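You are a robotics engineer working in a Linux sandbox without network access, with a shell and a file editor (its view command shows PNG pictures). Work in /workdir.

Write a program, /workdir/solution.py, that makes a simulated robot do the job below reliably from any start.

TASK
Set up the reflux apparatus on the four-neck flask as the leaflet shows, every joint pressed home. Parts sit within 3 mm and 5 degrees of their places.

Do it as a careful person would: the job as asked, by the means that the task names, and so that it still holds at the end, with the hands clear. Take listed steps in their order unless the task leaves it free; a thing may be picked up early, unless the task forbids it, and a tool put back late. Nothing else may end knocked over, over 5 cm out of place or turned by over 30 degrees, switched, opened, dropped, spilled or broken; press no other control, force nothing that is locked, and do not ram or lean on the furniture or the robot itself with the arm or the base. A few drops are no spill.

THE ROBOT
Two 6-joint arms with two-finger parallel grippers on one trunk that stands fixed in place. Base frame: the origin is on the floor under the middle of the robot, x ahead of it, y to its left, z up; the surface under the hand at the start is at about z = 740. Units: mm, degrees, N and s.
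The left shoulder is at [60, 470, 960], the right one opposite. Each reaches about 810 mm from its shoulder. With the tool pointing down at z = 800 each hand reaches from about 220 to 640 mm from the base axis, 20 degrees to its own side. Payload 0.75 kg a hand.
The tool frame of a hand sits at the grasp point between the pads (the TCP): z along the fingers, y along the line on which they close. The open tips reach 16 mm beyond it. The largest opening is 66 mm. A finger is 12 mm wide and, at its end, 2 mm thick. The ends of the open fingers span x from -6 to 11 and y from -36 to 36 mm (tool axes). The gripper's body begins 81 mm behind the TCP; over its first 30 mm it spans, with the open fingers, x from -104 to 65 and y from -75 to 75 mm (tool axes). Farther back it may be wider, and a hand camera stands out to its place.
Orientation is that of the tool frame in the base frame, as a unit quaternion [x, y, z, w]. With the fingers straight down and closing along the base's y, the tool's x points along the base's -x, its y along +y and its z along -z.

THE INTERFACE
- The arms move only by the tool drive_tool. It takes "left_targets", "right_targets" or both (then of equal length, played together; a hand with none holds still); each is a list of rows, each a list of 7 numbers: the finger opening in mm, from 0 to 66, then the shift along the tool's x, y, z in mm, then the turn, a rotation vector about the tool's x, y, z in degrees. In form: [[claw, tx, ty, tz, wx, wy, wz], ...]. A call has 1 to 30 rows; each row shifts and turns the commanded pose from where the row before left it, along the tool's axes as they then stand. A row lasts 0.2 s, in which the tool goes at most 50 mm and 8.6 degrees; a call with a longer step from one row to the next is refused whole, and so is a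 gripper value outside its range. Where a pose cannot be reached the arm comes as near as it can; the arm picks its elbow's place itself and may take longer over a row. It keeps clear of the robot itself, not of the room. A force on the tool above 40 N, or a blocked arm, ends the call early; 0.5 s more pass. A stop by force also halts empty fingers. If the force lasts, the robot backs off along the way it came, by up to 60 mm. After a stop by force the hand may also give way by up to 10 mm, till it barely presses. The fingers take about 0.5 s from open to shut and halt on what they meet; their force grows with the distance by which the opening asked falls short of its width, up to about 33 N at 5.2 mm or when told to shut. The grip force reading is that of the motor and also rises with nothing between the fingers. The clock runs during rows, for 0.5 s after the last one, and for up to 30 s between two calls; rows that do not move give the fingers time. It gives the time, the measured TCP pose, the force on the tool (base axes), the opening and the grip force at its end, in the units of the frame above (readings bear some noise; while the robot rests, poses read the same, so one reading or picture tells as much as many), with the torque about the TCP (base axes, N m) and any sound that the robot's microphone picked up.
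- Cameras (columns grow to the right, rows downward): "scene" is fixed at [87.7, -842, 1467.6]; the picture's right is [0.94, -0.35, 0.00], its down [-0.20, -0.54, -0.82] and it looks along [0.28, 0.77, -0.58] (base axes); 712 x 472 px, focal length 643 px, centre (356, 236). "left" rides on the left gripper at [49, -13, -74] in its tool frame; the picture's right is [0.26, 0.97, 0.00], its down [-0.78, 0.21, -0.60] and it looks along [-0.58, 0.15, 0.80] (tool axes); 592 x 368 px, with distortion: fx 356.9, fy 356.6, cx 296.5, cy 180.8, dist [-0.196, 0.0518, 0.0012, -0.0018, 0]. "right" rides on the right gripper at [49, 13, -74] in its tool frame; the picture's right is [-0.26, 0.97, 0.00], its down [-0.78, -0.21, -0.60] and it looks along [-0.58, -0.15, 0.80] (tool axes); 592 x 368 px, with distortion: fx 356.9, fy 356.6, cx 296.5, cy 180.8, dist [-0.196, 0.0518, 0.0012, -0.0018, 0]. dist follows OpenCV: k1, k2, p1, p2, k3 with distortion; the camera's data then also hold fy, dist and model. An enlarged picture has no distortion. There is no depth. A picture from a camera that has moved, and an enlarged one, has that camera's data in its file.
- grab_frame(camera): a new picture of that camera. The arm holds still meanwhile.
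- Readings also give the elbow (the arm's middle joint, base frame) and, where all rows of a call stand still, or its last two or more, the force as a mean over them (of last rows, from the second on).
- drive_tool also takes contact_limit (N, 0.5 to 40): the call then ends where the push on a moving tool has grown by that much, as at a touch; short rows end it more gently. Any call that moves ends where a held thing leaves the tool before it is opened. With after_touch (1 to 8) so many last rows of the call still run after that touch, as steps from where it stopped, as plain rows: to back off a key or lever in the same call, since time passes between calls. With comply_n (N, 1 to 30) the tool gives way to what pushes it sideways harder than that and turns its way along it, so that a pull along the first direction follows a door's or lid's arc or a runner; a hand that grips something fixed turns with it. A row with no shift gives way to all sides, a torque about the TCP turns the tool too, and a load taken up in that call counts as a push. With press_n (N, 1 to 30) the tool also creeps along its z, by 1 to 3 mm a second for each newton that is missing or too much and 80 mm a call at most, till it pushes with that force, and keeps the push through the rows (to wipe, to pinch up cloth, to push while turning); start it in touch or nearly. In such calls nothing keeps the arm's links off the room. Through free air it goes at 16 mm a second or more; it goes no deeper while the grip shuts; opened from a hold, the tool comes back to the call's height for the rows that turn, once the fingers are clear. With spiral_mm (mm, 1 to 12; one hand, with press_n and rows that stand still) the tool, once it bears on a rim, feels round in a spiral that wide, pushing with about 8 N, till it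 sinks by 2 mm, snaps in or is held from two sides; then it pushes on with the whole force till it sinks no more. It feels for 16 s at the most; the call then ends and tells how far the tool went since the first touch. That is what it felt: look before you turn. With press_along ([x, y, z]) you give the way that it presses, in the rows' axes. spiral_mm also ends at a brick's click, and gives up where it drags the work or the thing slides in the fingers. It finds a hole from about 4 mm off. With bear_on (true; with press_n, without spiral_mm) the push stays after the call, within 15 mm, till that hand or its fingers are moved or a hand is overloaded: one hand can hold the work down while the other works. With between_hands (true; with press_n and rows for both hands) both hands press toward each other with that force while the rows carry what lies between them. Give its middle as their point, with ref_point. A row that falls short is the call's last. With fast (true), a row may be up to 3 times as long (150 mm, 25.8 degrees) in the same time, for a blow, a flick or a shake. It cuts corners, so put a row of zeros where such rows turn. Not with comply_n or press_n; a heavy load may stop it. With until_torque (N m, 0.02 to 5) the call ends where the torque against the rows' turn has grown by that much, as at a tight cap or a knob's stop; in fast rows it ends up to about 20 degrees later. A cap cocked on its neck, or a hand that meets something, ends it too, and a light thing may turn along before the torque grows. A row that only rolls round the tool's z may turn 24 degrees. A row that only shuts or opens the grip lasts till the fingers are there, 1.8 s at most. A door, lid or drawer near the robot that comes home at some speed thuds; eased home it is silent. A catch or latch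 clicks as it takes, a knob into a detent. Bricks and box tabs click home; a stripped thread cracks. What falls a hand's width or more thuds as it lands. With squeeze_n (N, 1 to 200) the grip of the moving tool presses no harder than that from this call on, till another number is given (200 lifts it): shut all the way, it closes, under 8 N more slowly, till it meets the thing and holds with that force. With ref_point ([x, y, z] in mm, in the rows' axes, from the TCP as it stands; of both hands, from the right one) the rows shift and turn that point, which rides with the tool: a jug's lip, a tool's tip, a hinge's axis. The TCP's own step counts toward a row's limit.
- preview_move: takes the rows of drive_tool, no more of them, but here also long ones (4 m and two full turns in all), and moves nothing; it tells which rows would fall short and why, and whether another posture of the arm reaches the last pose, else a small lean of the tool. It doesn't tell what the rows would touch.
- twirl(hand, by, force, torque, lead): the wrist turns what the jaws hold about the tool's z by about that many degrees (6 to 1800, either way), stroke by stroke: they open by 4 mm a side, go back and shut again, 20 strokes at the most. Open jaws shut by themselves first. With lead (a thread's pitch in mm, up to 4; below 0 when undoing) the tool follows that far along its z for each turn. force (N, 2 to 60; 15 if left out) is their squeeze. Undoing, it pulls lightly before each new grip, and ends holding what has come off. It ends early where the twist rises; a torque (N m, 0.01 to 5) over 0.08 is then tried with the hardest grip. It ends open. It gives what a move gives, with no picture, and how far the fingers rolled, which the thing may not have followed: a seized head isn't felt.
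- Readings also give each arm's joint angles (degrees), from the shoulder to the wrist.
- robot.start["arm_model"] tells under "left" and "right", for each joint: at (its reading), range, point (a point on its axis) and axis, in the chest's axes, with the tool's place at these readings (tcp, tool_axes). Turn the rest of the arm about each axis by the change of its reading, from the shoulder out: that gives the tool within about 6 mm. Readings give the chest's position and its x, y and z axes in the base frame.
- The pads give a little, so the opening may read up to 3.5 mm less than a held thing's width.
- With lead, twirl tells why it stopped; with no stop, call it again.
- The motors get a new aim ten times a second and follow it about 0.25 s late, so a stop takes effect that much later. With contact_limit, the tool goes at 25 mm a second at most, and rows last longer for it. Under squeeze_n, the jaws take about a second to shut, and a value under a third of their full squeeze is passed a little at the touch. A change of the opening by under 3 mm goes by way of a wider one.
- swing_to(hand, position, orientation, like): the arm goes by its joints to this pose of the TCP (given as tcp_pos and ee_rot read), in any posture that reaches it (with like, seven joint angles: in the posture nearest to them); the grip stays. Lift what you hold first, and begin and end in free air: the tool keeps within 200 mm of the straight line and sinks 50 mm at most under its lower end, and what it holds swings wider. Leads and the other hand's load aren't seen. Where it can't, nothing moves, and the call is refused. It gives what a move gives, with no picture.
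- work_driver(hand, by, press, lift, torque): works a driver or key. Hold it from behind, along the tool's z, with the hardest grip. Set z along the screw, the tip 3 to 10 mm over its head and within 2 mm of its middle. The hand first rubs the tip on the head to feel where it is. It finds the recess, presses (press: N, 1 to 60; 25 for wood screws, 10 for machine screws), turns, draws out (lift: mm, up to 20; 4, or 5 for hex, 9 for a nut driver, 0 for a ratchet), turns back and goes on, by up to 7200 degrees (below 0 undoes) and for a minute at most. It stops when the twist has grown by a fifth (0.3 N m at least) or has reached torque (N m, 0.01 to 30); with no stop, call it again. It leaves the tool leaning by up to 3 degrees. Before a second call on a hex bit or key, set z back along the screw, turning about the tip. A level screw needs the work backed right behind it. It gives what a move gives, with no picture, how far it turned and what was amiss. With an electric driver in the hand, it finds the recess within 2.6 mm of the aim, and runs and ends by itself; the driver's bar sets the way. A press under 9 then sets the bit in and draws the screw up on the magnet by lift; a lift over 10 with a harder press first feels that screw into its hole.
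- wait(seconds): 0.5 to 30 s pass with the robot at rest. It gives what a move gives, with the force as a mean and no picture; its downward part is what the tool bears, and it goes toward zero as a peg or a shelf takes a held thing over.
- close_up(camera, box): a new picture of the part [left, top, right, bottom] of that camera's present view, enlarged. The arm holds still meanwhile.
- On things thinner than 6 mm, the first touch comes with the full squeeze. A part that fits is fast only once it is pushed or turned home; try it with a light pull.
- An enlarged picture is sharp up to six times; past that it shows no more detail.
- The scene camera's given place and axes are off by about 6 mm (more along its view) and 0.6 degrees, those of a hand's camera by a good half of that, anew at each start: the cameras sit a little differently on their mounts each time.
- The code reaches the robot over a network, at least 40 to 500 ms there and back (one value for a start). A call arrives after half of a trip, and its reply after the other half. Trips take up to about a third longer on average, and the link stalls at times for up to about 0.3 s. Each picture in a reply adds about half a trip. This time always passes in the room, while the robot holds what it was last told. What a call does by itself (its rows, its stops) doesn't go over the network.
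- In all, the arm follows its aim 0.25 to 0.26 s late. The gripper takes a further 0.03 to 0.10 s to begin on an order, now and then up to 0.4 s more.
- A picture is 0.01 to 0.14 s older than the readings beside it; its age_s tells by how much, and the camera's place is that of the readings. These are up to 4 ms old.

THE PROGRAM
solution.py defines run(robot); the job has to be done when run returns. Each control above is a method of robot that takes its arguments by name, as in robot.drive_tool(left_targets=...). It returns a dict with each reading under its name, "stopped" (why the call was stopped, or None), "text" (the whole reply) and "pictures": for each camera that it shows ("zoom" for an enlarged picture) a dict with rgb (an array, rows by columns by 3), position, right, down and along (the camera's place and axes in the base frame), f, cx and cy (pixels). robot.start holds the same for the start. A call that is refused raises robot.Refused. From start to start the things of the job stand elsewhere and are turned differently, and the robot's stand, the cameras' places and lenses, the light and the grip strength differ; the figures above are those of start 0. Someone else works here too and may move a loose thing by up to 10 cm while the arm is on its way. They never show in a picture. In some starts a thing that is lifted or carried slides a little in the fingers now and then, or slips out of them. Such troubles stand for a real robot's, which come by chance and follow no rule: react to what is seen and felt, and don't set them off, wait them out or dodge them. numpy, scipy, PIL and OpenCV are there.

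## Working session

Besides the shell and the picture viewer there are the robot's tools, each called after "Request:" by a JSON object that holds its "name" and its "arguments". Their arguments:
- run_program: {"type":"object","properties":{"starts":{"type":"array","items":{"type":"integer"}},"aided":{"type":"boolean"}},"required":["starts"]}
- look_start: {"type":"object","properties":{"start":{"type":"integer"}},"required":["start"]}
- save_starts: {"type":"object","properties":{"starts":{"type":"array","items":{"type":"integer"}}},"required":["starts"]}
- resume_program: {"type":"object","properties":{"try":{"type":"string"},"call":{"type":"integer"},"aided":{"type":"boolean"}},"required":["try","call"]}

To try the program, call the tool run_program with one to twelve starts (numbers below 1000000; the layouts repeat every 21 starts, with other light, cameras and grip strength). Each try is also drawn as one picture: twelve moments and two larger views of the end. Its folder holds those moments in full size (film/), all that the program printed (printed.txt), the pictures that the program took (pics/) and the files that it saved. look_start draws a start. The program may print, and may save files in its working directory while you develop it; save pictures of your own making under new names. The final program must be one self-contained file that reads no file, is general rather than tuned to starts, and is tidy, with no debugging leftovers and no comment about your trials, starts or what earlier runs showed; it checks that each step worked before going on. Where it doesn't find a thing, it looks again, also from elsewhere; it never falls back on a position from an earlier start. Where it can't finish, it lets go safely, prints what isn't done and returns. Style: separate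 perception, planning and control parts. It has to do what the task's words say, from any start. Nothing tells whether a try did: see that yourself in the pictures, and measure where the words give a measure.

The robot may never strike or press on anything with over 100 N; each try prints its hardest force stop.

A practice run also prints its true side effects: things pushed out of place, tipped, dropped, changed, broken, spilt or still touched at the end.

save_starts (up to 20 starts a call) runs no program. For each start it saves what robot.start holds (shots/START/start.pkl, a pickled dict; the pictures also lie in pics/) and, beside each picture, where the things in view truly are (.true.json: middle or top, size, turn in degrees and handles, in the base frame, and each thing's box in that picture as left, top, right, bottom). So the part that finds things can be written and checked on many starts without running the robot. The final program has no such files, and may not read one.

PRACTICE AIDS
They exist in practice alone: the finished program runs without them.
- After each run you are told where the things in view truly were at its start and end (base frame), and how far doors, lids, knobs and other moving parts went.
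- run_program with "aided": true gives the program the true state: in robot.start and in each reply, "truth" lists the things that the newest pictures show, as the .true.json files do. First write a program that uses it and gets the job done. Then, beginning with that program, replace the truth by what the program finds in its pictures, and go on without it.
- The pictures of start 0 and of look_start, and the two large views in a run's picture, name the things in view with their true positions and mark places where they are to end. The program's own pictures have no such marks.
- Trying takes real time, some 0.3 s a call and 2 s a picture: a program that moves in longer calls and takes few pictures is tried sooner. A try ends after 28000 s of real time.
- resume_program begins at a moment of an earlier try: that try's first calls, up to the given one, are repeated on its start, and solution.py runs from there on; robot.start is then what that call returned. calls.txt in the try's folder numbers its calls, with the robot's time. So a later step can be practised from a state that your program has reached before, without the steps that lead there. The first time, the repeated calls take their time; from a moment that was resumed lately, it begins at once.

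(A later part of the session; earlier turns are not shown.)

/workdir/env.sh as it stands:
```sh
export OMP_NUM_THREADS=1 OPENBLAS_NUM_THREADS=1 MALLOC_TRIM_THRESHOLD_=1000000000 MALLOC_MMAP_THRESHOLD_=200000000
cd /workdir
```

```bash
. /workdir/env.sh; cd /workdir; cat src/60_arm.py; wc src/*
```

```text
# --------------------------------------------------------------------------
# Control
# --------------------------------------------------------------------------
class Setback(Exception):
    """A step did not come out as it was meant to."""


class Astray(Setback):
    """An arm did not get where it was sent, though nothing stopped it."""


class Body:
    """The robot with both its arms, and what it has heard."""

    def __init__(self, robot):
        self.robot = robot
        self.snapped = False    # whether the joint that is being made has snapped home
        self.popped = False     # whether a joint that was made before has come apart
        self.arms = {hand: Arm(self, hand) for hand in HANDS}

    def call(self, control, **arguments):
        try:
            reply = getattr(self.robot, control)(**arguments)
        except self.robot.Refused as refusal:
            raise Setback(f'{control} was refused: {refusal}') from refusal
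        for hand, arm in self.arms.items():
            if hand + '_tcp_pos' in reply:
                arm.read(reply)
        for heard in re.findall('^heard:(.*)', reply.get('text', ''), re.MULTILINE):
            for sound in re.findall('snap|pop', heard):
                self.popped |= sound == 'pop' and not self.snapped
                self.snapped = sound == 'snap'
        return reply


class Arm:
    """Drives one arm by its joints, making up for their sag and their friction."""

    SAG = np.array([0, 0.16, 0.15, 0.5, 0.35, 0.5])             # degrees for each N m of weight
    FRICTION = np.array([0.33, 0.25, 0.47, 0.12, 0.04, 0.12])   # degrees
    LOADED_FRICTION = np.array([0, 0.055, 0, 0, 0, 0])          # degrees for each N m
    WIDEST = 66.0

    def __init__(self, body, hand):
        self.body, self.hand = body, hand
        self.kinematics = Kinematics(body.robot.start, hand)
        self.side = np.zeros(6)         # the way that each joint moved last
        self.claw = self.WIDEST
        self.read(body.robot.start)
        self.aim = self.q + self._lead(self.q)

    def read(self, reply):
        self.q, self.width = self.kinematics.read(reply, self.hand), reply[self.hand + '_grip_width']

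    @property
    def empty(self):
        """Whether the fingers have closed on nothing."""
        return self.width < 2

    def _lead(self, q):
        """How far the command has to lie ahead of joints that move the way they last did."""
        loads = self.kinematics.loads(q)
        return -self.SAG * loads + (self.FRICTION + self.LOADED_FRICTION * np.abs(loads)) * self.side

    def _rows(self, aims):
        """Rows from the present command through the aims, rounded as the robot rounds them."""
        rows, last, commanded = [], self.aim, self.kinematics.forward(self.aim)
        for aim in aims:
            step = gap(self.kinematics.forward(last), self.kinematics.forward(aim))
            count = int(max(norm(step[:3]) / 47, norm(step[3:]) / 8.2)) + 1
            for share in np.arange(1, count + 1) / count:
                move = inverse(commanded) @ self.kinematics.forward(last + share * (aim - last))
                shift, turn = move[:3, 3].round(1), turn_of(move[:3, :3]).round(2)
                commanded = commanded @ pose(rotation(turn), shift)
                rows.append([float(value) for value in (self.claw, *shift, *turn)])
            last = aim
        return rows

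    def _send(self, aims):
        rows = self._rows(aims)
        for first in range(0, len(rows), 30):
            reply = self.body.call('drive_tool', **{self.hand + '_targets': rows[first:first + 30]})
            if reply['stopped']:
                self.aim, self.side = self.q.copy(), np.zeros(6)
                raise Setback(f"the {self.hand} arm was stopped: {reply['stopped']}")
        self.aim = aims[-1]

    def follow(self, path, free=True):
        """Goes by way of these postures. In free air, what is missed corrects the reckoned command."""
        if not (self.kinematics.admitting(self.q, 2).room(np.array(path)) > 0.5).all():
            raise Setback(f'the {self.hand} arm cannot reach there')
        aims, travel = [], np.abs(path[-1] - self.q).max()
        for q, step in zip(path, np.diff(np.r_[[self.q], path], axis=0)):
            self.side = np.where(np.abs(step) > 0.004, np.sign(step), 0)
            aims.append(q + self._lead(q))
        self._send(aims)
        miss = self.q - path[-1]
        if free:
            self.aim = self.aim + miss * min(1.0, 0.5 + travel / 10)
        if np.abs(miss).max() > 6:
            raise Astray(f'the {self.hand} arm did not get where it was sent')

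    def travel(self, corners, speed=1.0):
        """Goes along straight lines between postures, easing into and out of each call."""
        fine = [self.q]
        for a, b in zip([self.q, *corners], corners):
            count = int(np.abs(b - a).max()) + 1
            fine += list(a + (b - a) * np.arange(1, count + 1)[:, None] / count)
        fine = np.array(fine)
        steps = gap(self.kinematics.forward(fine[:-1]), self.kinematics.forward(fine[1:]))
        times = np.maximum.reduce([norm(steps[:, :3]) / 36, norm(steps[:, 3:]) / 7, np.abs(np.diff(fine, axis=0)).max(1) / 8])
        clock = np.r_[0, np.cumsum(times / speed + 1e-6)]
        halts = clock[np.abs(fine[:, 4]) > Space.SINGULAR + 6]
        legs = np.linspace(0, clock[-1], int(clock[-1] / 20) + 2)
        legs[1:-1] = [halts[np.abs(halts - moment).argmin()] if len(halts) else moment for moment in legs[1:-1]]
        for begin, end in itertools.pairwise(np.unique(legs)):
            count = int(end - begin) + 4
            pace = np.minimum(np.minimum(np.arange(count) + 1, count - np.arange(count)) / 4, 1)
            moments = begin + (end - begin) * np.cumsum(pace) / pace.sum()
            self.follow(np.stack([np.interp(moments, clock, angles) for angles in fine.T], 1))

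    def line(self, kinematics, tool, pace=12.0, free=True):
        """Goes straight to a pose of the tool, as the given kinematics has it, at some mm a row."""
        here = kinematics.forward(self.q)
        step, path = gap(here, tool), [self.q]
        count = int(max(norm(step[:3]) / pace, norm(step[3:]) / 4)) + 2
        for share in np.arange(1, count + 1) / count:
            path.append(kinematics.nearest(nudged(here, step * share ** 2 * (3 - 2 * share)), path[-1]))
        self.follow(path[1:], free)

    def edge(self, kinematics, tool, point, free=True):
        """A small move that brings a point of the tool to its place, without reversing a stiff joint for a trifle."""
        def apart(start, end):
            return np.concatenate([carry(end, point) - carry(start, point), gap(start, end)[..., 3:]], -1)

        here = kinematics.forward(self.q)
        slopes, wanted = 100 * apart(here, kinematics.forward(self.q + 0.01 * np.eye(6))).T, apart(here, tool)
        used = np.ones(6, bool)
        for _ in range(4):
            step = np.zeros(6)
            step[used] = np.linalg.lstsq(slopes[:, used], wanted, rcond=0.003)[0]
            used[:3] &= (np.abs(step) > np.where(step * self.side > 0, 0.05, 0.15))[:3]
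        self.follow([self.q + share * step for share in (0.6, 1)], free)

    def settle(self, kinematics, tool, point):
        """Edges on until a point of the tool rests at its place."""
        for attempt in range(10):
            if norm(carry(kinematics.forward(self.q), point) - carry(tool, point)) < 0.9 + 0.1 * attempt:
                return
            self.edge(kinematics, tool, point)

    def relax(self):
        """Takes off the push on whatever the tool touches."""
        self.side = np.zeros(6)
        self._send([self.q + self._lead(self.q)])

    def grip(self, opening):
        self.claw = float(np.clip(opening, 0, self.WIDEST))
        self._send([self.aim] * 3)
    14     50    364 src/00_head.py
   188    959   7902 src/10_geometry.py
   190   1354  11048 src/15_shapes.py
    99    700   5359 src/20_kinematics.py
    58    473   3086 src/22_body.py
   131    942   7176 src/30_pictures.py
   115    658   5766 src/32_marks.py
   274   1605  14859 src/35_world.py
    99    702   5814 src/37_search.py
   106    622   5616 src/38_watch.py
   116    658   5642 src/40_space.py
   149    986   8008 src/45_grasps.py
   365   2458  22652 src/47_planner.py
   159    897   7822 src/60_arm.py
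   557   2826  27026 src/70_job.py
  2133   2145 257599 src/95_network.py
  4753  18035 395739 total
```

```bash
. /workdir/env.sh; cd /workdir; cat src/70_job.py
```

```text
class Mover:
    """Moves the arms through the room, and looks at things from where they are best seen."""

    def __init__(self, robot):
        self.body = Body(robot)
        self.arms, self.watch = self.body.arms, Watch(self.body)
        self.world = self.watch.world
        self.planner = Planner(self.world, self.arms)

    def frame(self, name):
        return self.world.frame(name, self.watch.postures)

    def tool(self, hand):
        return self.world.kinematics(hand).forward(self.arms[hand].q)

    def held(self, hand):
        return next((name for name, holder in self.world.holders.items() if holder == hand), None)

    def _reach(self, hand, posture, **options):
        """Whether a free way leads to a posture. An arm that goes astray on it takes another from there."""
        for left in (2, 1, 0):
            route = self.planner.route(hand, posture, **options)
            if route is None:
                return False
            try:
                self.arms[hand].travel(route[1:], 0.7 if self.held(hand) else 1.0)
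                return True
            except Astray:
                if not left:
                    raise
        return False

    def go(self, hand, posture):
        if not self._reach(hand, posture):
            raise Setback(f'the {hand} arm finds no free way')

    def line(self, hand, tool, **options):
        self.arms[hand].line(self.world.kinematics(hand), tool, **options)

    def park(self, hand):
        if np.abs(self.arms[hand].q - self.planner.parked[hand]).max() > 4:
            self.go(hand, self.planner.parked[hand])

    def overview(self):
        """Views of the whole work place from the scene camera, with the arms out of its way."""
        for hand in HANDS:
            if not self.held(hand):
                self.park(hand)
        return self.watch.overview()

    def open_wide(self, hand):
        if self.arms[hand].claw < Arm.WIDEST and self.planner.space(hand).clearance(self.arms[hand].q) > 22:
            self.arms[hand].grip(Arm.WIDEST)

    def look_at(self, points, hands=HANDS, margin=30.0, **wishes):
        """A list with one view of the points from a free hand; it is empty if none gets to see them."""
        offers = [offer for hand in hands if not self.held(hand) for offer in self.planner.viewpoints(hand, points, **wishes)]
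        for _, hand, posture in sorted(offers, key=lambda offer: -offer[0])[:4]:
            self.open_wide(hand)
            if self._reach(hand, posture, efforts=[(120, 28)]):
                self.open_wide(hand)
                return [self.watch.take(hand, points, margin)]
        return []

    def look_at_facing(self, name, also=Solids()):
        """A list with a view that shows which way a part faces; it is empty if that is sure or does not matter."""
        if name not in FACINGS or self.world.turn_doubt(name, self.watch.postures) < 1.3:
            return []
        frame, marks = self.frame(name), SHAPES[name].mark_points
        sideways = np.outer(frame[:3, 0], frame[:3, 0])
        return self.look_at(carry(frame, marks[marks[:, 1] > 0] + 6 * Y_AXIS), margin=60, doubt=sideways + 0.02 * np.eye(3), also=also)

    def _unknown_side(self, place, views):
        """A doubt that is largest in the direction in which the views tell least about a place."""
        knowledge = 0.1 * np.eye(3)
        for view in views:
            eye = self.world.eye(view.picture.camera, view.postures)
            if view.picture.shows(carry(inverse(eye), place), 20):
                along = unit(place - eye[:3, 3])
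                knowledge += np.eye(3) - np.outer(along, along)
        return np.linalg.inv(knowledge)

    def _sweep(self):
        """Places on the table that together cover the work place."""
        middle = self.world.frame('stand')[:3, 3] if 'stand' in self.world.anchors else np.array([430, -50, TABLE])
        return [middle + (x, y, 50) for x, y in ((0, 200), (0, -180), (40, 40), (-40, -60), (-120, 150), (100, -200))]

    def survey(self):
        """Looks the work place over from above, and finds all things of the job."""
        self.planner.lacking = set(SHAPES)
        views = self.watch.first_views() + self.overview()
        for attempt in range(3):
            places = self._sweep()
            for hand, turn in (('left', (0, 2, 4, 0)), ('right', (1, 3, 5, 1))):
                for i in turn:
                    area = places[i] + np.transpose(combinations((-120, 0, 120), (-170, 0, 170), 0))
                    views += self.look_at(area, [hand], 300, doubt=self._unknown_side(places[i], views), nearest=330)
                self.park(hand)
            self.watch.take_stock(views)
            if 'stand' in self.world.anchors:
                return self.find([name for name in SHAPES if name != 'stand'], views, located=True)
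        raise Setback('the flask is not to be seen')

    def find(self, names, views, located=False):
        """Looks for things from ever new places, until it is sure where they are."""
        leads = {name: [carry(self.frame(name), SHAPES[name].middle * UP)] * 2 if name in self.world.anchors else []
                 for name in names}
        looks = dict.fromkeys(names, 0)
        while True:
            for name in names if not located else ():
                self.watch.recognise(name, views)
            located = False
            self.planner.lacking = {name for name in PARTS if name not in self.world.anchors}
            names = [name for name in names if not self.watch.settles(name, views)
                     and looks[name] < (12 if name in self.planner.lacking else 3)]
            if not names:
                break
            name = min(names, key=looks.get)
            fresh = self._look_for(name, leads[name], looks[name], views)
            looks[name] += 1
            self.watch.absorb(fresh)
            views = views + fresh
        if self.planner.lacking:
            raise Setback(f"the {' and the '.join(sorted(self.planner.lacking))} cannot be found")

    def _look_for(self, name, leads, looks, views):
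        """New views of where a thing is thought to be, was last, is hinted at, or might be."""
        if name in self.world.anchors:
            points, margin = self.watch.marks_of(name), 60
        elif name == 'leaflet':
            points, margin = self.world.frame('stand')[None, :3, 3] + (200, -100, 130), 400
        else:
            hints = Search(self.world, views).hints(name)
            places = [*leads, *hints[:2], *hints[:1], *self._sweep()]
            points, margin = places[looks % len(places)][None], 140
        doubt = self._unknown_side(points.mean(0), views[-3:])
        fresh = self.look_at(points, margin=margin, about_things=[name], doubt=doubt, nearest=200 + margin / 2)
        return fresh if looks % 2 else fresh + [self.watch.take('scene', points, margin)]


class Handler(Mover):
    """Picks parts up, passes them from hand to hand and puts them in their places, by eye and by feel."""

    STAND_OFF = (130.0, 100.0, 75.0)
    NUDGED = (2, 2, 1, 1.5, 1.5, 2)                 # what may have happened to a part that stands loose
    STIRRED = (5, 5, 4, 7, 7, 7)
    GRIPPED = (1.5, 0.5, 1.5, 0.7, 2.5, 0.7)        # to a part as the fingers close, in the tool's axes
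    SLID = [(1.5, 0.2, 1.5, 0.2, 1.5, 0.2), (6, 1, 6, 1, 10, 1)]
    ROLLED = (0, 0, 0, 0, 0, 3)                     # in its own axes
    RELEASED = (1, 1, 1.5, 1, 1, 3)

    def __init__(self, robot):
        super().__init__(robot)
        self.unmoved = set()    # things that were doubted since the last grasp, but were found in their places

    def _pivot(self, name):
        """The tool's axes, at the point of a part's axis that lies between the pads."""
        hold = inverse(self.world.local(name))
        pads = carry(hold, 8 * UP)
        return pose(hold[:3, :3], pads[2] * UP)

    def _track(self, name, views, spreads, pivot, least=0.0):
        """Follows a thing into new views, allowing for ever larger moves; tells whether they show it."""
        before = best = self.world.estimate
        fidelity = 0.0
        for spread in spreads:
            self.world.estimate = before
            self.world.loosen(name, spread, pivot)
            self.world.loosen(name, self.ROLLED)
            self.watch.absorb(views, name)
            evidence = self.watch.evidence(name, views)
            if evidence.confirms and evidence.fidelity > max(fidelity + 0.03, least):
                best, fidelity = self.world.estimate, evidence.fidelity
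            if fidelity > 0.76:
                break
        self.world.estimate = best
        return fidelity > 0

    def check_table(self, views, trusted=()):
        """Finds again those loose things that the views leave in doubt; tells whether there were any."""
        doubted = {name: self.watch.marks_of(name) for name in self.world.anchors
                   if name not in ('stand', 'leaflet', *self.world.seated, *trusted)
                   and not self.world.holders[name] and self.watch.evidence(name, views).denies}
        if doubted:
            self.find(list(doubted), views)
        self.unmoved |= {name for name, marks in doubted.items()
                         if name in self.world.anchors and norm(self.watch.marks_of(name) - marks).max() < 8}
        return bool(doubted)

    def _sight(self, name, hand):
        """Makes sure from a hand's camera, and from the scene's if need be, that a part is where it was."""
        pivot, views = pose(place=PARTS[name].middle * UP), []
        for camera, spreads, least in ((hand, [self.NUDGED], 0.66), ('scene', [self.NUDGED, self.STIRRED], 0.55)):
            views.append(self.watch.take(camera, self.watch.marks_of(name), 60))
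            if self._track(name, views, spreads, pivot, least):
                return views
        if not self.world.holders[name]:
            self.find([name], views + self.watch.overview())
        raise Setback(f'the {name} was not where it had been')

    def _approach(self, name, reach):
        """Brings an open hand up to a part by sight, and stops short of it."""
        hand, arm = reach.hand, self.arms[reach.hand]
        if not self.held(other(hand)):
            self.park(other(hand))
        self.open_wide(hand)
        stops = self.planner.stand_off(reach, self.STAND_OFF)
        if self.planner.space(hand).clearance(stops[0][1]) < 8:
            arm.grip(reach.opening)
        self.go(hand, stops[0][1])
        if arm.claw != reach.opening:
            arm.grip(reach.opening)
        for i, (back, _) in enumerate(stops):
            if i:
                self.line(hand, lifted(self.frame(name) @ reach.hold, -back))
            views = self._sight(name, hand)
            step = gap(reach.frame @ reach.hold, self.frame(name) @ reach.hold)
            if not self.world.holders[name]:
                if self.check_table(views, self.unmoved) or norm(step[:3]) > 6 or norm(step[3:]) > 5:
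                    raise Setback(f'things near the {name} may have moved')
        self.unmoved = set()

    def _grasp(self, name, reach):
        hand, arm = reach.hand, self.arms[reach.hand]
        self._approach(name, reach)
        tool, pads = self.frame(name) @ reach.hold, 8 * UP
        try:
            self.line(hand, lifted(tool, -8), pace=8)
            arm.edge(self.world.kinematics(hand), lifted(tool, -3), pads)
            arm.settle(self.world.kinematics(hand), tool, pads)
            local = inverse(self.tool(hand)) @ self.frame(name)
            arm.grip(0)
            if not -4.5 < arm.width - reach.width < 2.5:
                raise Setback(f'the fingers closed to {arm.width:.0f} mm, not on the {name}')
        except Setback:
            self._withdraw(hand, reach.opening)
            raise
        self.world.put(name, centred(local), (0.2, 0.2, 0.2, 0.1, 0.1, 5), hand)
        self.world.loosen(name, self.GRIPPED, self._pivot(name))

    def _withdraw(self, hand, opening):
        self.arms[hand].relax()
        self.arms[hand].grip(opening)
        self.line(hand, lifted(self.tool(hand), -BACK), pace=8)

    def _let_go(self, name, reach):
        self.world.put(name, self.frame(name), self.RELEASED)
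        self._withdraw(reach.hand, reach.opening)

    def check_hold(self, name, near=()):
        """Finds how a part sits in the fingers, and how it stands to some points nearby."""
        hand = self.world.holders[name]
        if self.arms[hand].empty:
            raise Setback(f'the {name} slipped from the fingers')
        points = np.r_[self.watch.marks_of(name), np.reshape(near, (-1, 3))]
        views = [self.watch.take(hand), self.watch.take('scene', points)]
        for looks in range(3):
            if looks:
                views += self.look_at(points, about_things=[name], doubt=self._unknown_side(points.mean(0), views))
            if self._track(name, views, self.SLID, self._pivot(name)):
                return views
        for frame in Search(self.world, views).candidates(name, 3.0):
            if norm(carry(inverse(frame), self.tool(hand)[:3, 3])[:2]) < 25:
                self.world.put(name, inverse(self.tool(hand)) @ frame, Watch.FOUND[True], hand)
                self.world.fit(name, views)
                break
        raise Setback(f'the {name} has shifted in the fingers')

    def pick(self, name, reach):
        self._grasp(name, reach)
        self.line(reach.hand, shifted(self.tool(reach.hand), reach.lift), pace=6, free=False)
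        self.body.popped = False
        self.check_hold(name)

    def press(self, name, reach):
        """Takes hold of a part that stands loose in its socket, and presses it home."""
        self._grasp(name, reach)
        try:
            Lowering(self, name, reach).press()
        finally:
            self._let_go(name, reach)

    def hand_over(self, name, gift, take):
        self.park(take.hand)
        self.go(gift.hand, gift.posture)
        self.check_hold(name)
        self._grasp(name, take)
        self._withdraw(gift.hand, gift.opening)
        self.check_hold(name)

    def put(self, name, reach, home):
        """Lowers a part into a place and lets go of it; one that goes home is pressed until it snaps."""
        hand, lowering = reach.hand, Lowering(self, name, reach)
        self.park(other(hand))
        self.go(hand, self.world.kinematics(hand).nearest(lowering.tool(lowering.top), reach.posture))
        self._take_aim(name, reach, lowering)
        self.body.snapped = False
        try:
            lowering.descend()
            if home:
                lowering.press()
            else:
                lowering.set_down()
        finally:
            if self.arms[hand].empty or self.body.snapped or lowering.offset()[0] < 10:
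                self._let_go(name, reach)
            else:
                self.line(hand, lowering.tool(lowering.top), pace=6, free=False)

    def _take_aim(self, name, reach, lowering):
        """Looks at a held part and at its place until it is sure how the one lies to the other."""
        mouth, before = lowering.frame(lowering.depth)[:3, 3], self.world.estimate
        views = self.check_hold(name, mouth)
        for enough in (0.05, 0.4, np.inf):
            doubt, fresh = lowering.doubt(), []
            if np.trace(doubt) > enough:
                points = np.r_[[mouth + 3 * lowering.way], carry(self.frame(name), np.outer((0, 15, 30), UP))]
                doubt += 1.5 * np.trace(doubt) * np.outer(lowering.way, lowering.way)
                fresh = self.look_at(points, margin=50, about_things=[name], doubt=doubt, also=self.planner.sweep(reach))
            elif reach.host == SEATS[name][0]:
                fresh = self.look_at_facing(name, self.planner.sweep(reach))
            if fresh:
                views, self.world.estimate = views + fresh, before
                if not self._track(name, views, self.SLID, self._pivot(name)):
                    raise Setback(f'the views of the {name} do not agree')
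        if not self.planner.still_fits(name, reach):
            raise Setback(f'the {name} sits otherwise in the fingers than it did')


def centred(local):
    """A part's frame in the tool's axes, once the pads have pressed its axis into their middle."""
    axis = local[:3, 2]
    between = local[:3, 3] + axis * ((8 * UP - local[:3, 3]) @ axis)
    turn = rotation(np.degrees(np.cross(axis, unit(axis * (1, 0, 1)))))
    return pose(turn @ local[:3, :3], between * (1, 0, 1) + turn @ (local[:3, 3] - between))


class Lowering:
    """The way of a held part down into a place. Heights are mm above where it is to end."""

    RIM = np.array([12, 7, 4, 1.5, -1, -3, -5.5, -8])   # mm above the mouth at which the tip is steered
    LAG = 6.5                                           # mm by which the tip may trail before it counts as caught
    PRESS = 9.0                                         # mm by which the command may go beyond the seat

    def __init__(self, mover, name, reach):
        self.mover, self.world, self.name, self.hand, self.host = mover, mover.world, name, reach.hand, reach.host
        self.place = inverse(self.world.frame(reach.host)) @ reach.frame
        self.way, self.top = unit(reach.lift), norm(reach.lift)
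        self.depth = self.top - HOVER

    def frame(self, height):
        return shifted(self.world.frame(self.host) @ self.place, height * self.way)

    def tool(self, height):
        return self.frame(height) @ inverse(self.world.local(self.name))

    def offset(self):
        """The tip's height, and how far it lies aside."""
        offset = self.mover.frame(self.name)[:3, 3] - self.frame(0)[:3, 3]
        return offset @ self.way, norm(offset - self.way * (offset @ self.way))

    def doubt(self):
        """The covariance of how far the tip lies aside from the mouth."""
        mouth = carry(inverse(self.world.frame(self.host)), self.frame(self.depth)[:3, 3])
        postures, across = self.mover.watch.postures, np.eye(3) - np.outer(self.way, self.way)
        return self.world.doubt(lambda states: (self.world.frame(self.name, postures, states)[:, :3, 3]
                                                - carry(self.world.frame(self.host, state=states), mouth)) @ across)

    def _step(self, height):
        """Sends the tip to a height, and tells by how much it trails."""
        arm, kinematics, free = self.mover.arms[self.hand], self.world.kinematics(self.hand), height > self.depth + 1
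        if self.offset()[0] - height > 12 or norm(gap(self.mover.tool(self.hand), self.tool(height))[3:]) > 3:
            arm.line(kinematics, self.tool(height), pace=6, free=free)
        else:
            arm.edge(kinematics, self.tool(height), self.world.local(self.name)[:3, 3], free)
        if arm.empty:
            raise Setback(f'the {self.name} slipped from the fingers')
        return self.offset()[0] - height

    def descend(self):
        entry = self.depth + self.RIM
        further = np.linspace(entry[-1], 4, int(entry[-1] / (7 if self.depth < 60 else 20)) + 2)[1:]
        for height in (*entry, *further):
            if height >= 4 and not self.mover.body.snapped and self._step(height) > self.LAG:
                raise Setback(f'the {self.name} caught on its way in')

    def set_down(self):
        for height in (1.5, 0, -1.5):
            if self._step(height) > 2:
                return

    def press(self):
        for height in np.arange(1.5, -self.PRESS - 1, -1.5):
            if not self.mover.body.snapped:
                self._step(height)
        if not self.mover.body.snapped:
            raise Setback(f'the {self.name} did not snap home')


class Job(Handler):
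    """Takes the leaflet's steps in their order, and goes over again what did not work."""

    PATIENCE = 40       # moves without a part coming home
    ASKEW = 3.5         # degrees by which barbs and handle may point off their way

    def __init__(self, robot):
        super().__init__(robot)
        self.aside, self.reviewed = None, {}    # the part to set aside, and the places for which that was decided
        self.origin, self.shunned = pose(), []  # where the held part came from, and the grasps tried on it
        self.passes, self.presses = 0, 0
        self.turned = []                        # the parts that were taken out again to be turned

    @property
    def todo(self):
        return [name for name in SEATS if name not in self.world.seated]

    def faced(self, name):
        return name in FACINGS and self.passes < 3

    def _missing(self, name, views):
        """Whether a seated part is not to be seen in its place, from afar or from near."""
        if not self.watch.evidence(name, views).refutes:
            return False
        return self.watch.evidence(name, self.look_at(self.watch.marks_of(name), about_things=[name])).refutes

    def _askew(self, name):
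        """Whether a seated part faces too far off the way that it should."""
        for _ in range(2):
            if views := self.look_at_facing(name):
                self.watch.absorb(views)
        return name in FACINGS and abs(self.planner.turn_off_seat(name)) > self.ASKEW

    def _reopen(self, name, reason='may have come loose'):
        print(f'The {name} {reason}.')
        self.world.put(name, self.frame(name), self.NUDGED)

    def _look_over(self):
        """Brings the places of all things up to date, and ticks off a part that is heard and seen to be home."""
        views, due = self.overview(), self.todo[0]
        for name in self.todo:
            self.world.loosen(name, np.array(self.NUDGED) / 3, pose(place=PARTS[name].middle * UP))
        self.watch.absorb(views)
        if self.body.snapped and self.planner.in_socket(due):
            self.world.fasten(due, self.planner.snapped_frame(due))
            self.body.snapped, self.passes, self.presses, self.shunned = False, 0, 0, []
        for name in [name for name in SEATS if name in self.world.seated and self._missing(name, views)]:
            self._reopen(name)
        if due in self.world.seated and self.turned.count(due) < 3 and self._askew(due):
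            self._reopen(due, 'faces the wrong way')
            self.turned, self.presses = self.turned + [due], -1
        if due in self.world.seated:
            print(f'The {due} is home.')
        self.check_table(views)
        return views

    def _next_part(self):
        places = {name: self.watch.marks_of(name)[:2] for name in self.todo}
        if any(name not in self.reviewed or norm(places[name] - self.reviewed[name]).max() > 8 for name in places):
            self.aside, self.reviewed = self.planner.in_the_way(self.todo), places
        return self.aside or self.todo[0]

    def fetch(self):
        """Picks up the next part, or one that has to be set aside first."""
        views = self._look_over()
        if not self.todo:
            return
        name = self._next_part()
        reach = self.planner.picking(name, self.faced(name), not self.aside, self.shunned)
        if reach is None:
            self.reviewed = {}
            self.find([name, *(second for second in FURNITURE if second not in self.world.anchors)], views)
            raise Setback(f'no hand gets at the {name}')
        self.origin = reach.frame
        self.shunned.append(reach)
        if name == self.todo[0] and self.planner.in_socket(name):
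            self.presses += 1
            if self.presses % 3:
                return self.press(name, reach)
        return self.pick(name, reach)

    def deliver(self, name):
        """Brings a held part home, or a step nearer to it."""
        faced, homeward = self.faced(name), name != self.aside and name == self.todo[0]
        reach = homeward and self.planner.seating(name, faced)
        if reach:
            return self.put(name, reach, home=True)
        self.passes += homeward
        pair = homeward and self.planner.handover(name, faced)
        reach = None if pair and pair[1].direct else self.planner.resting(name, self.todo, faced, self.origin)
        if reach and (reach.direct or not pair):
            self.reviewed, self.shunned = {}, self.shunned if reach.merit < -8 else []
            return self.put(name, reach, home=False)
        if pair := pair or self.planner.handover(name, faced):
            return self.hand_over(name, *pair)
        raise Setback(f'there is no place to bring the {name} to')

    def recover(self, name, hand):
        """Looks for a part that has slipped from a hand."""
        frame = self.frame(name)
        self.world.put(name, shifted(frame, (TABLE - frame[2, 3]) * UP), np.ones(6))
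        self.arms[hand].grip(30)
        self.find([name], self.watch.overview())

    def advance(self):
        if 'stand' not in self.world.anchors:
            return self.survey()
        if self.body.popped and self.world.seated:
            self.body.popped, place = False, self.planner.seat(self.todo[0])[:3, 3]
            self._reopen(min(self.world.seated, key=lambda name: norm(self.watch.marks_of(name) - place).min()))
        for hand, arm in self.arms.items():
            if arm.claw == 0 and not self.held(hand):
                self._withdraw(hand, arm.width + Assessor.SPARES[1])
        for hand in HANDS:
            if name := self.held(hand):
                return self.recover(name, hand) if self.arms[hand].empty else self.deliver(name)
        if lacking := [name for name in PARTS if name not in self.world.anchors]:
            return self.find(lacking, self.watch.overview())
        return self.fetch()

    def retire(self, hand):
        """Sets down what a hand still holds, and takes the hand out of the way."""
        name = self.held(hand)
        if name and not self.arms[hand].empty:
            reach = self.planner.resting(name, [name], False, pose())
            if reach is None:
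                raise Setback(f'there is no place to set the {name} down')
            self.put(name, reach, home=False)
        self.park(hand)

    @staticmethod
    def attempt(step, *arguments):
        """Whether a step goes through."""
        try:
            step(*arguments)
        except (Setback, ValueError) as setback:
            print(f'Going over it again: {setback}.')
            return False
        return True

    def run(self):
        moves, most = 0, 0
        while self.todo and moves < self.PATIENCE:
            self.attempt(self.advance)
            moves = 0 if len(self.world.seated) > most else moves + 1
            most = max(most, len(self.world.seated))
        for hand in HANDS:
            for _ in range(4):
                if self.attempt(self.retire, hand):
                    break
        faults = [f'the {name} is not home' for name in self.todo]
        faults += [f'the {name} faces the wrong way' for name in FACINGS
                   if name in self.world.seated and abs(self.planner.turn_off_seat(name)) > 5]
        print(f"Not done: {', '.join(faults)}." if faults else 'The apparatus is set up.')


def run(robot):
    Job(robot).run()
```

```bash
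. /workdir/env.sh; cd /workdir; cat src/15_shapes.py; cat tmp/fing.py; cat dev/dry.py
```

```text
# --------------------------------------------------------------------------
# The things of the job: their sizes, and what the leaflet asks
# --------------------------------------------------------------------------
class Shape:
    """A rigid thing's solids, its visible edges and the marks by which it is recognised."""

    SPACING = 2.5

    def __init__(self, name):
        self.name = name
        self.solids = Solids()
        self.creases = np.zeros((0, 6))     # point, direction
        self.flanks = np.zeros((0, 9))      # point on the axis, axis, radius, taper, side
        self.balls = np.zeros((0, 4))       # centre, radius
        self.marks, self.sockets, self.grips = [], {}, []
        self.length, self.depth, self.middle, self.foot = 0.0, 0.0, 0.0, ''

    def _steps(self, length):
        count = int(np.clip(length / self.SPACING, 3, 40))
        return (np.arange(count) + 0.5) / count

    def ring(self, z, radius, frame=pose()):
        turns = about(2, 360 * self._steps(6 * radius))
        points = carry(frame, radius * turns[..., 0] + z * UP)
        self.creases = np.r_[self.creases, np.c_[points, turns[..., 1] @ frame[:3, :3].T]]
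        return self

    def line(self, start, end):
        points = start + (end - start) * (0.05 + 0.9 * self._steps(norm(end - start))[:, None])
        self.creases = np.r_[self.creases, np.c_[points, np.broadcast_to(unit(end - start), points.shape)]]
        return self

    def tube(self, low, high, radius, top_radius=None, rims='', flanks=True, frame=pose()):
        """A cylinder or cone along the frame's z; rims names its sharp ends, 'l'ow or 'h'igh."""
        top_radius = top_radius or radius
        taper, mean = (top_radius - radius) / (high - low), (radius + top_radius) / 2
        self.solids += Solids(lifted(frame, (low + high) / 2), (mean, -1, (high - low) / 2, taper, 0))
        inset = min(0.5 * mean, (high - low) / 2)
        for z in np.linspace(low + inset, high - inset, int((high - low) / max(mean, 6)) + 1):
            self.balls = np.r_[self.balls, [[*carry(frame, z * UP), radius + taper * (z - low)]]]
        for rise, side in itertools.product((high - low) * self._steps(high - low), (1, -1) * flanks):
            flank = [*carry(frame, (low + rise) * UP), *frame[:3, 2], radius + taper * rise, taper, side]
            self.flanks = np.r_[self.flanks, [flank]]
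        for end in rims:
            self.ring(*((low, radius) if end == 'l' else (high, top_radius)), frame)
        return self

    def block(self, low, high, edges='all', frame=pose()):
        """A box; edges is 'all', 'top' or 'none'."""
        low, high = np.array(low, float), np.array(high, float)
        self.solids += Solids(frame @ pose(place=(low + high) / 2), (*(high - low) / 2, 0, 0))
        corners = np.array(list(itertools.product(*zip(low, high))))
        self.balls = np.r_[self.balls, np.c_[carry(frame, corners), np.ones(8)]]
        for a, b in itertools.combinations(corners, 2):
            if (a != b).sum() == 1 and (edges == 'all' or edges == 'top' and a[2] == b[2] == high[2]):
                self.line(carry(frame, a), carry(frame, b))
        return self

    def mark(self, label, *points):
        """Marks at the given points, or at the given heights on the axis."""
        for point in points:
            self.marks.append((f'{self.name} {label}', np.array(point if np.ndim(point) else point * UP, float)))
        return self

    @cached_property
    def mark_points(self):
        return np.array([point for _, point in self.marks])

    @cached_property
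    def mark_labels(self):
        return np.array([LABELS.index(label) for label, _ in self.marks])

    def socket(self, name, mouth, large=False):
        """A ground socket whose mouth is the frame's origin, opening along its z."""
        self.sockets[name] = mouth
        length, low, high, rim = (18, 16.3, 17.8, 18.2) if large else (22, 10.9, 11.9, 13)
        self.tube(-length, -2.5, low, high, frame=mouth)
        return self.tube(-2.5, 0, rim, rims='lh', flanks=False, frame=mouth)

    def outline(self, eye):
        """Points on the edges that an eye at this place would see, and the edges' directions."""
        centre, axis = self.flanks[:, :3], self.flanks[:, 3:6]
        radius, taper, side = self.flanks[:, 6:].T[..., None]
        height = ((eye - centre) * axis).sum(1, keepdims=True)
        across = eye - centre - height * axis
        cosine = (radius + taper * height) / np.maximum(norm(across), 1e-6)[:, None]
        seen = np.abs(cosine[:, 0]) < 0.9
        out = unit(across) * cosine + side * np.cross(axis, unit(across)) * np.sqrt(np.abs(1 - cosine ** 2))
        return (np.r_[self.creases[:, :3], (centre + radius * out)[seen]],
                np.r_[self.creases[:, 3:], unit(axis + taper * out)[seen]])


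def part(name, length, depth, middle, grips, foot='small cone'):
    """A part: the origin is its tip and z its axis. A grip is a stretch: low, high, radius."""
    shape = Shape(name)
    shape.length, shape.depth, shape.middle, shape.grips, shape.foot = length, depth, middle, grips, foot
    return shape.mark('tip', 0).mark('top', length)


def build_parts():
    sideways = pose(about(0, -90))
    cone = (0, 26, 8.7)
    septum = part('septum', 42, 26, 25, [(28, 42, 12.6), cone]).mark('neck', 27)
    septum.tube(0, 28, 7.8, 9.7, 'l').tube(28, 41, 12.6, rims='lh')

    stopper = part('stopper', 44, 26, 26, [(29, 44, 12.6), cone]).mark('neck', 27)
    stopper.tube(0, 26.5, 7.8, 9.6, 'lh').tube(26.5, 28.7, 11.1, rims='l', flanks=False)
    stopper.tube(28.7, 43.5, 12.9, rims='lh')

    adapter = part('adapter', 58, 26, 32, [(41, 58, 12), cone]).mark('neck', 27)
    adapter.tube(0, 26.5, 7.8, 9.6, 'l').tube(26.5, 40.8, 11.1, rims='l').tube(40.8, 58, 12, rims='lh')
    adapter.ring(58, 5.7).sockets['top'] = pose(place=58 * UP)

    drier = part('drying tube', 86, 26, 50, [(44, 77, 13.5), cone]).mark('neck', 27).mark('beads', 60)
    drier.tube(0, 26.5, 7.8, 9.6, 'lh').tube(26.5, 39, 6.5, flanks=False).tube(39, 44.4, 7.5, 13, flanks=False)
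    drier.tube(44.4, 80, 13.4).ring(78.2, 13.4).tube(80, 86.3, 13, 9.4, 'h', flanks=False)

    funnel = part('funnel', 181, 26, 95, [(84, 145, 16), (159, 178, 11.4), cone]).mark('neck', 27)
    funnel.mark('cock', 48.2).mark('handle', (0, 20, 48.2)).mark('foot', 82).mark('shoulder', 145)
    funnel.tube(0, 26.5, 7.8, 9.6, 'lh').tube(26.5, 58, 5, flanks=False).tube(58, 82, 5, 16).tube(82, 145, 16)
    funnel.tube(145, 159, 16, 10, flanks=False).socket('top', pose(place=181 * UP))
    funnel.tube(-13.9, 13.9, 6.3, rims='lh', frame=shifted(sideways, 48.2 * UP))
    funnel.block((-11.5, 17, 45.7), (11.5, 22.5, 50.7))

    condenser = part('condenser', 189, 32, 95, [(54, 152, 17), (167, 186, 11.4), (0, 32, 13.6)], 'large cone')
    condenser.mark('neck', 33).mark('foot', 66.8).mark('shoulder', 142.6)
    condenser.mark('barb', (0, 33, 66.8), (0, 33, 142.6))
    condenser.tube(0, 32.2, 12.5, 14.7, 'lh').tube(32.2, 52, 14, flanks=False).tube(52, 152, 16.9, rims='h')
    condenser.tube(152, 167, 16, 10, flanks=False).socket('top', pose(place=189 * UP))
    for height in (66.8, 142.6):
        condenser.tube(18, 36.8, 3.5, rims='h', frame=shifted(sideways, height * UP))

    thermometer = part('thermometer', 207, 138, 110, [(153, 206, 3.5), (60, 137, 3.5)], 'bulb')
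    thermometer.mark('stem', 80).mark('collar', 145).tube(0, 8, 3.5, flanks=False).tube(8, 138, 3.5)
    thermometer.tube(138, 152, 6.3, rims='lh').tube(152, 206.4, 3.5, rims='h')
    return {shape.name: shape for shape in (adapter, septum, condenser, funnel, drier, stopper, thermometer)}


def build_stand():
    """The flask on its stand: the origin lies on the table under the flask, x points to the rod."""
    stand, rod = Shape('stand'), pose(place=(85.1, 0, 0))
    stand.block((-61.4, -69.6, 0), (108.7, 69.6, 12), 'top').tube(12, 55.5, 53, rims='h')
    stand.solids += Solids.balls([(0, 0, 65), (85.1, -22, 129)], [41.6, 11])
    stand.tube(12, 235.4, 5.9, rims='h', frame=rod).block((-12.2, -12.2, 117.1), (12.2, 12.2, 140.5), frame=rod)
    stand.tube(20, 73, 4.5, frame=pose(about(1, 90), 128.8 * UP)).tube(124.2, 133.5, 19.4, rims='lh')
    stand.tube(100, 141, 16, flanks=False).socket('centre', pose(place=159 * UP), large=True)
    for name, bearing in (('left', 90), ('front', 180), ('right', 270)):
        mouth = pose(about(2, bearing)) @ pose(about(1, 27), (49.3, 0, 144.9)) @ pose(about(2, -bearing))
        stand.socket(name, mouth).tube(-50, -22, 10, flanks=False, frame=mouth).mark('side', mouth[:3, 3])
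    stand.mark('mouth', 159).mark('clamp', 129).mark('liquid', 65).mark('rod', (85.1, 0, 235.4))
    return stand.mark('boss', (85.1, 0, 129)).mark('corner', *itertools.product((-61.4, 108.7), (-69.6, 69.6), [12]))


def build_furniture():
    def cup(shape, label, y, top, radius, rim):
        place = pose(place=(0, y, 0))
        shape.tube(16, top - 2, radius, frame=place).tube(top - 2, top, rim, rims='h', flanks=False, frame=place)
        shape.ring(top, radius - 1.8, place).mark(label, (0, y, top)).sockets[y] = lifted(place, top)

    holder, rack = Shape('holder'), Shape('rack')
    for shape in (holder, rack):
        shape.block((-45, -115, 0), (45, 115, 16), 'top')
    for y in (-84, -28, 28, 84):
        cup(rack, 'outer cup' if abs(y) > 50 else 'inner cup', y, 39, 11.2, 13.1)
    cup(holder, 'small cup', -75, 39, 11.2, 13.1)
    cup(holder, 'large cup', 75, 44.7, 16.2, 18.1)
    holder.tube(16, 85, 7.3, rims='h').mark('tube', 85).sockets['tube'] = pose(place=85 * UP)

    leaflet, sheet = Shape('leaflet'), pose(about(1, -60), (-97, 0, 4.9))
    leaflet.block((0, -210.7, -5), (294, 210.7, 0), 'top', sheet)
    leaflet.block((-95, -210, 0), (97, 210, 4), 'none').block((56, -210, 0), (97, 210, 255), 'none')
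    for label, y in (('left', 210), ('right', -210)):
        leaflet.mark(label + ' foot', (-96, y, 0)).mark(label + ' head', carry(sheet, (294, y, 0)))
    return {shape.name: shape for shape in (build_stand(), holder, rack, leaflet)}


PARTS, FURNITURE = build_parts(), build_furniture()
SHAPES = {**PARTS, **FURNITURE}
LABELS = sorted({label for shape in SHAPES.values() for label, _ in shape.marks}) + ['clutter', 'tray']
# Where the floors of the cups lie that take each kind of foot.
CUPS = {'small cone': [('holder', (0, -75, 16)), *(('rack', (0, y, 16)) for y in (-84, -28, 28, 84))],
        'large cone': [('holder', (0, 75, 16))], 'bulb': [('holder', (0, 0, 16))]}

# The leaflet's steps: each part with the thing and the socket that take it.
STEPS = [{'adapter': ('stand', 'right'), 'septum': ('stand', 'front')},
         {'condenser': ('stand', 'centre'), 'funnel': ('stand', 'left')},
         {'drying tube': ('condenser', 'top'), 'stopper': ('funnel', 'top'), 'thermometer': ('adapter', 'top')}]
SEATS = {name: seat for step in STEPS for name, seat in step.items()}
# Turns in the socket that point the hose barbs to the rod and the stopcock to the front.
FACINGS = {'condenser': -90.0, 'funnel': 90.0}
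import sys; sys.path.insert(0,'/workdir/tmp')
from rs import *
C=[]
for d in sorted(glob.glob('runs/03[02]*')):
    w,V=read(d)
    for v in V[16:]:
        for k,x in v['world'].items(): setattr(w,k,copy.copy(x))
        for n,h in w.holders.items():
            if h and v['cam']!=h and v['cam']!='scene':
                T=w.kinematics(h).forward(v['postures'][h]); e=carry(inverse(T),w.eye(v['cam'],v['postures'])[:3,3]); a=abs(unit(e-(0,0,-20))[1])
                if a>.93: C.append((a,d,v['i'],h,np.sign(e[1])))
C.sort(reverse=True); ims=[]
for a,d,i,h,s in C[:8]:
    w,V=read(d); v=[x for x in V if x['i']==i][0]; view=restore(w,v); T=w.kinematics(h).forward(v['postures'][h]); o=v['openings'][h]
    X,Z=np.meshgrid(np.arange(-35,35,.2),np.arange(-75,25,.2)); Y=s*(o/2+np.interp(Z,[-60,-29,-5,16],[20,16,7,2]))
    px=view.picture.pixels(carry(inverse(w.eye(v['cam'],v['postures']))@T,np.c_[X.ravel(),Y.ravel(),Z.ravel()])).reshape(*X.shape,2).astype('f4')-.5
    im=(255*(cv2.remap(view.picture.rgb[...,::-1],px,None,cv2.INTER_CUBIC)/255)**.55).astype('u1')
    for b in hand_balls(h,o):
        if b[1]>0 and b[2]>-70: cv2.circle(im,(int((b[0]+35)*5),int((b[2]+75)*5)),int(b[3]*5),(0,255,0),1)
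    for x in(-6,0,11): cv2.line(im,(int((x+35)*5),350),(int((x+35)*5),500),(0,0,255),1)
    cv2.putText(im,'%s %d %s %.2f'%(d[-4:],i,h[0],a),(3,14),0,.5,(0,0,255),1); ims.append(im)
cv2.imwrite('tmp/v.png',np.vstack([np.hstack(ims[:4]),np.hstack(ims[4:8])]))
"""dry.py first last: the job on made-up layouts, with ideal arms and perfect sight"""
import sys; sys.path.insert(0,'/workdir/dev')
from load import *
import devrun,types,traceback
STARTS=sorted(glob.glob('/workdir/runs/0[23]*/views.pkl'))
def balls(n,F): return carry(F,SHAPES[n].balls[:,:3]),SHAPES[n].balls[:,3]
def layout(seed):
    r=np.random.default_rng(seed); s=np.array([r.choice([400,450,450]),r.choice(np.arange(-200,101,50)),TABLE])
    P={'stand':upright(*s,0),'leaflet':upright(*(s+(r.uniform(224,249),r.uniform(-133,-59),0)),r.uniform(-3,3))}
    def free(n,F,gap,skip=()):
        c,rad=balls(n,F)
        return c[:,0].min()>215 and all(SHAPES[m].solids.at(G).distance(c,rad).min()>gap and SHAPES[n].solids.at(F).distance(*balls(m,G)).min()>gap for m,G in P.items() if m not in skip)
    for n,x,y in (('holder',(-57,93),(179,252)),('rack',(-62,4),(-243,-139))):
        while n not in P:
            F=upright(*(s+(r.uniform(*x),r.uniform(*y),0)),r.choice([90,-90])+r.normal()*12)
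            if free(n,F,3): P[n]=F
    P['thermometer']=P['holder']@upright(0,0,16,0)
    for n in r.permutation([n for n in PARTS if n!='thermometer']):
        n=str(n); sh=PARTS[n]; mode=r.choice(list('UCBLI'),p=[.66,.12,.07,.13,.02] if sh.length<50 else [.68,.12,.07,.13,0])
        for k in range(3000):
            if k==1500: mode='U'
            xy=s+(r.uniform(-170,180),r.uniform(-315,315),0); yaw=r.uniform(0,360); skip=()
            if mode=='U': F=upright(*xy,yaw)
            elif mode=='I': F=upright(*(xy+sh.length*UP),yaw)@pose(about(0,180))
            elif mode=='B': F=upright(*(s+(r.uniform(-50,100),r.uniform(-60,60),12.05)),yaw)
            elif mode=='C': h,pl=CUPS[sh.foot][r.integers(len(CUPS[sh.foot]))]; F=P[h]@upright(*pl,yaw); skip=(h,)
            else:
                F=lifted(upright(*xy,yaw)@pose(about(1,90)@about(2,r.uniform(0,360))),-sh.middle); c,rad=balls(n,F)
                if (c[:,2]-rad).min()<TABLE-sh.balls[np.abs(sh.balls[:,1])<1,3].max()-1: continue
                F[2,3]+=TABLE+.1-(c[:,2]-rad).min()
            if free(n,F,5,skip+('stand',)*(mode=='B')) and (mode!='B' or SHAPES['stand'].solids.at(P['stand']).distance(*balls(n,shifted(F,8*UP))).min()>4): P[n]=F; break
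    return P
def describe(P):
    s=P['stand'][:3,3]; o=[]
    for n in ['holder','rack',*PARTS]:
        F=P[n]; c=carry(F,SHAPES[n].middle*UP)-s
        o.append('%s%.0f,%.0f%s'%(n[:2],c[0],c[1],'' if n in FURNITURE else ('U' if F[2,2]>.95 else 'I' if F[2,2]<-.95 else 'L')+('%d'%(F[2,3]-740) if F[2,2]>.95 and F[2,3]>745 else '')))
    return '%s %s'%(s[:2],' '.join(o))
class Dry(Job):
    def __init__(s,start,P):
        super().__init__(types.SimpleNamespace(start=start)); s.P=P; s.log=[]
        s.watch.take=lambda *a,**k:None; s.watch.absorb=lambda *a,**k:None; s.watch.evidence=lambda *a:Evidence(3,3,0,50,45)
    def survey(s):
        for n,F in s.P.items(): s.world.put(n,F,np.full(6,.3))
        for h in HANDS: s.arms[h].q=s.planner.parked[h].copy()
    def _track(s,*a,**k): return True
    def find(s,*a,**k): pass
    def _askew(s,n): return n in FACINGS and abs(s.planner.turn_off_seat(n))>3.5
    def look_at_facing(s,*a): return []
    def _unknown_side(s,*a): return np.eye(3)
    def _grasp(s,n,r):
        s.log.append('%s %s'%(n[:4],devrun.desc(r).split(' stan')[0][1:])); s.arms[r.hand].shut=r.width-1; super()._grasp(n,r)
    def put(s,n,r,home):
        if not home: s.log.append('REST %s %s %.0f %s'%(r.host[:4],(r.frame[:2,3]-s.P['stand'][:2,3]).round(),r.frame[2,2],r.direct))
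        super().put(n,r,home)
    def attempt(s,step,*a):
        try: step(*a)
        except Setback as e: s.log.append('!! %s'%e); return False
        return True
def follow(s,path,free=True):
    if not (s.kinematics.admitting(s.q,2).room(np.array(path))>.5).all(): raise Setback('the %s arm cannot reach there'%s.hand)
    s.q=np.array(path[-1])
def grip(s,o): s.claw=float(np.clip(o,0,66)); s.width=s.claw or s.shut
def press(s): s._step(0); s.mover.body.snapped=True
Arm.follow=follow; Arm.grip=grip; Arm.relax=lambda s:None; Lowering.press=press
Lowering.set_down=lambda s:s._step(0)
Lowering.doubt=lambda s:np.eye(3)*.1
MarkFinder.__init__=lambda s:None
import builtins,load
def job(seed):
    P=layout(seed); start=pickle.load(open(STARTS[seed%len(STARTS)],'rb')); return Dry(start,P)
if __name__=='__main__':
    Job.PATIENCE=10
    for seed in (range(int(sys.argv[1]),int(sys.argv[2])) if sys.argv[1]!='-' else map(int,sys.argv[2:])):
        j=job(seed); t=time.process_time(); out=sys.stdout; sys.stdout=io.StringIO()
        try: j.run()
        except Exception: j.log.append(traceback.format_exc())
        sys.stdout=out; plain=len(j.log)==7
        print(seed,'FAIL' if j.todo else 'ok','%.0fs'%(time.process_time()-t),*(() if plain else (describe(j.P),'\n    ',' | '.join(j.log))),flush=True)
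```

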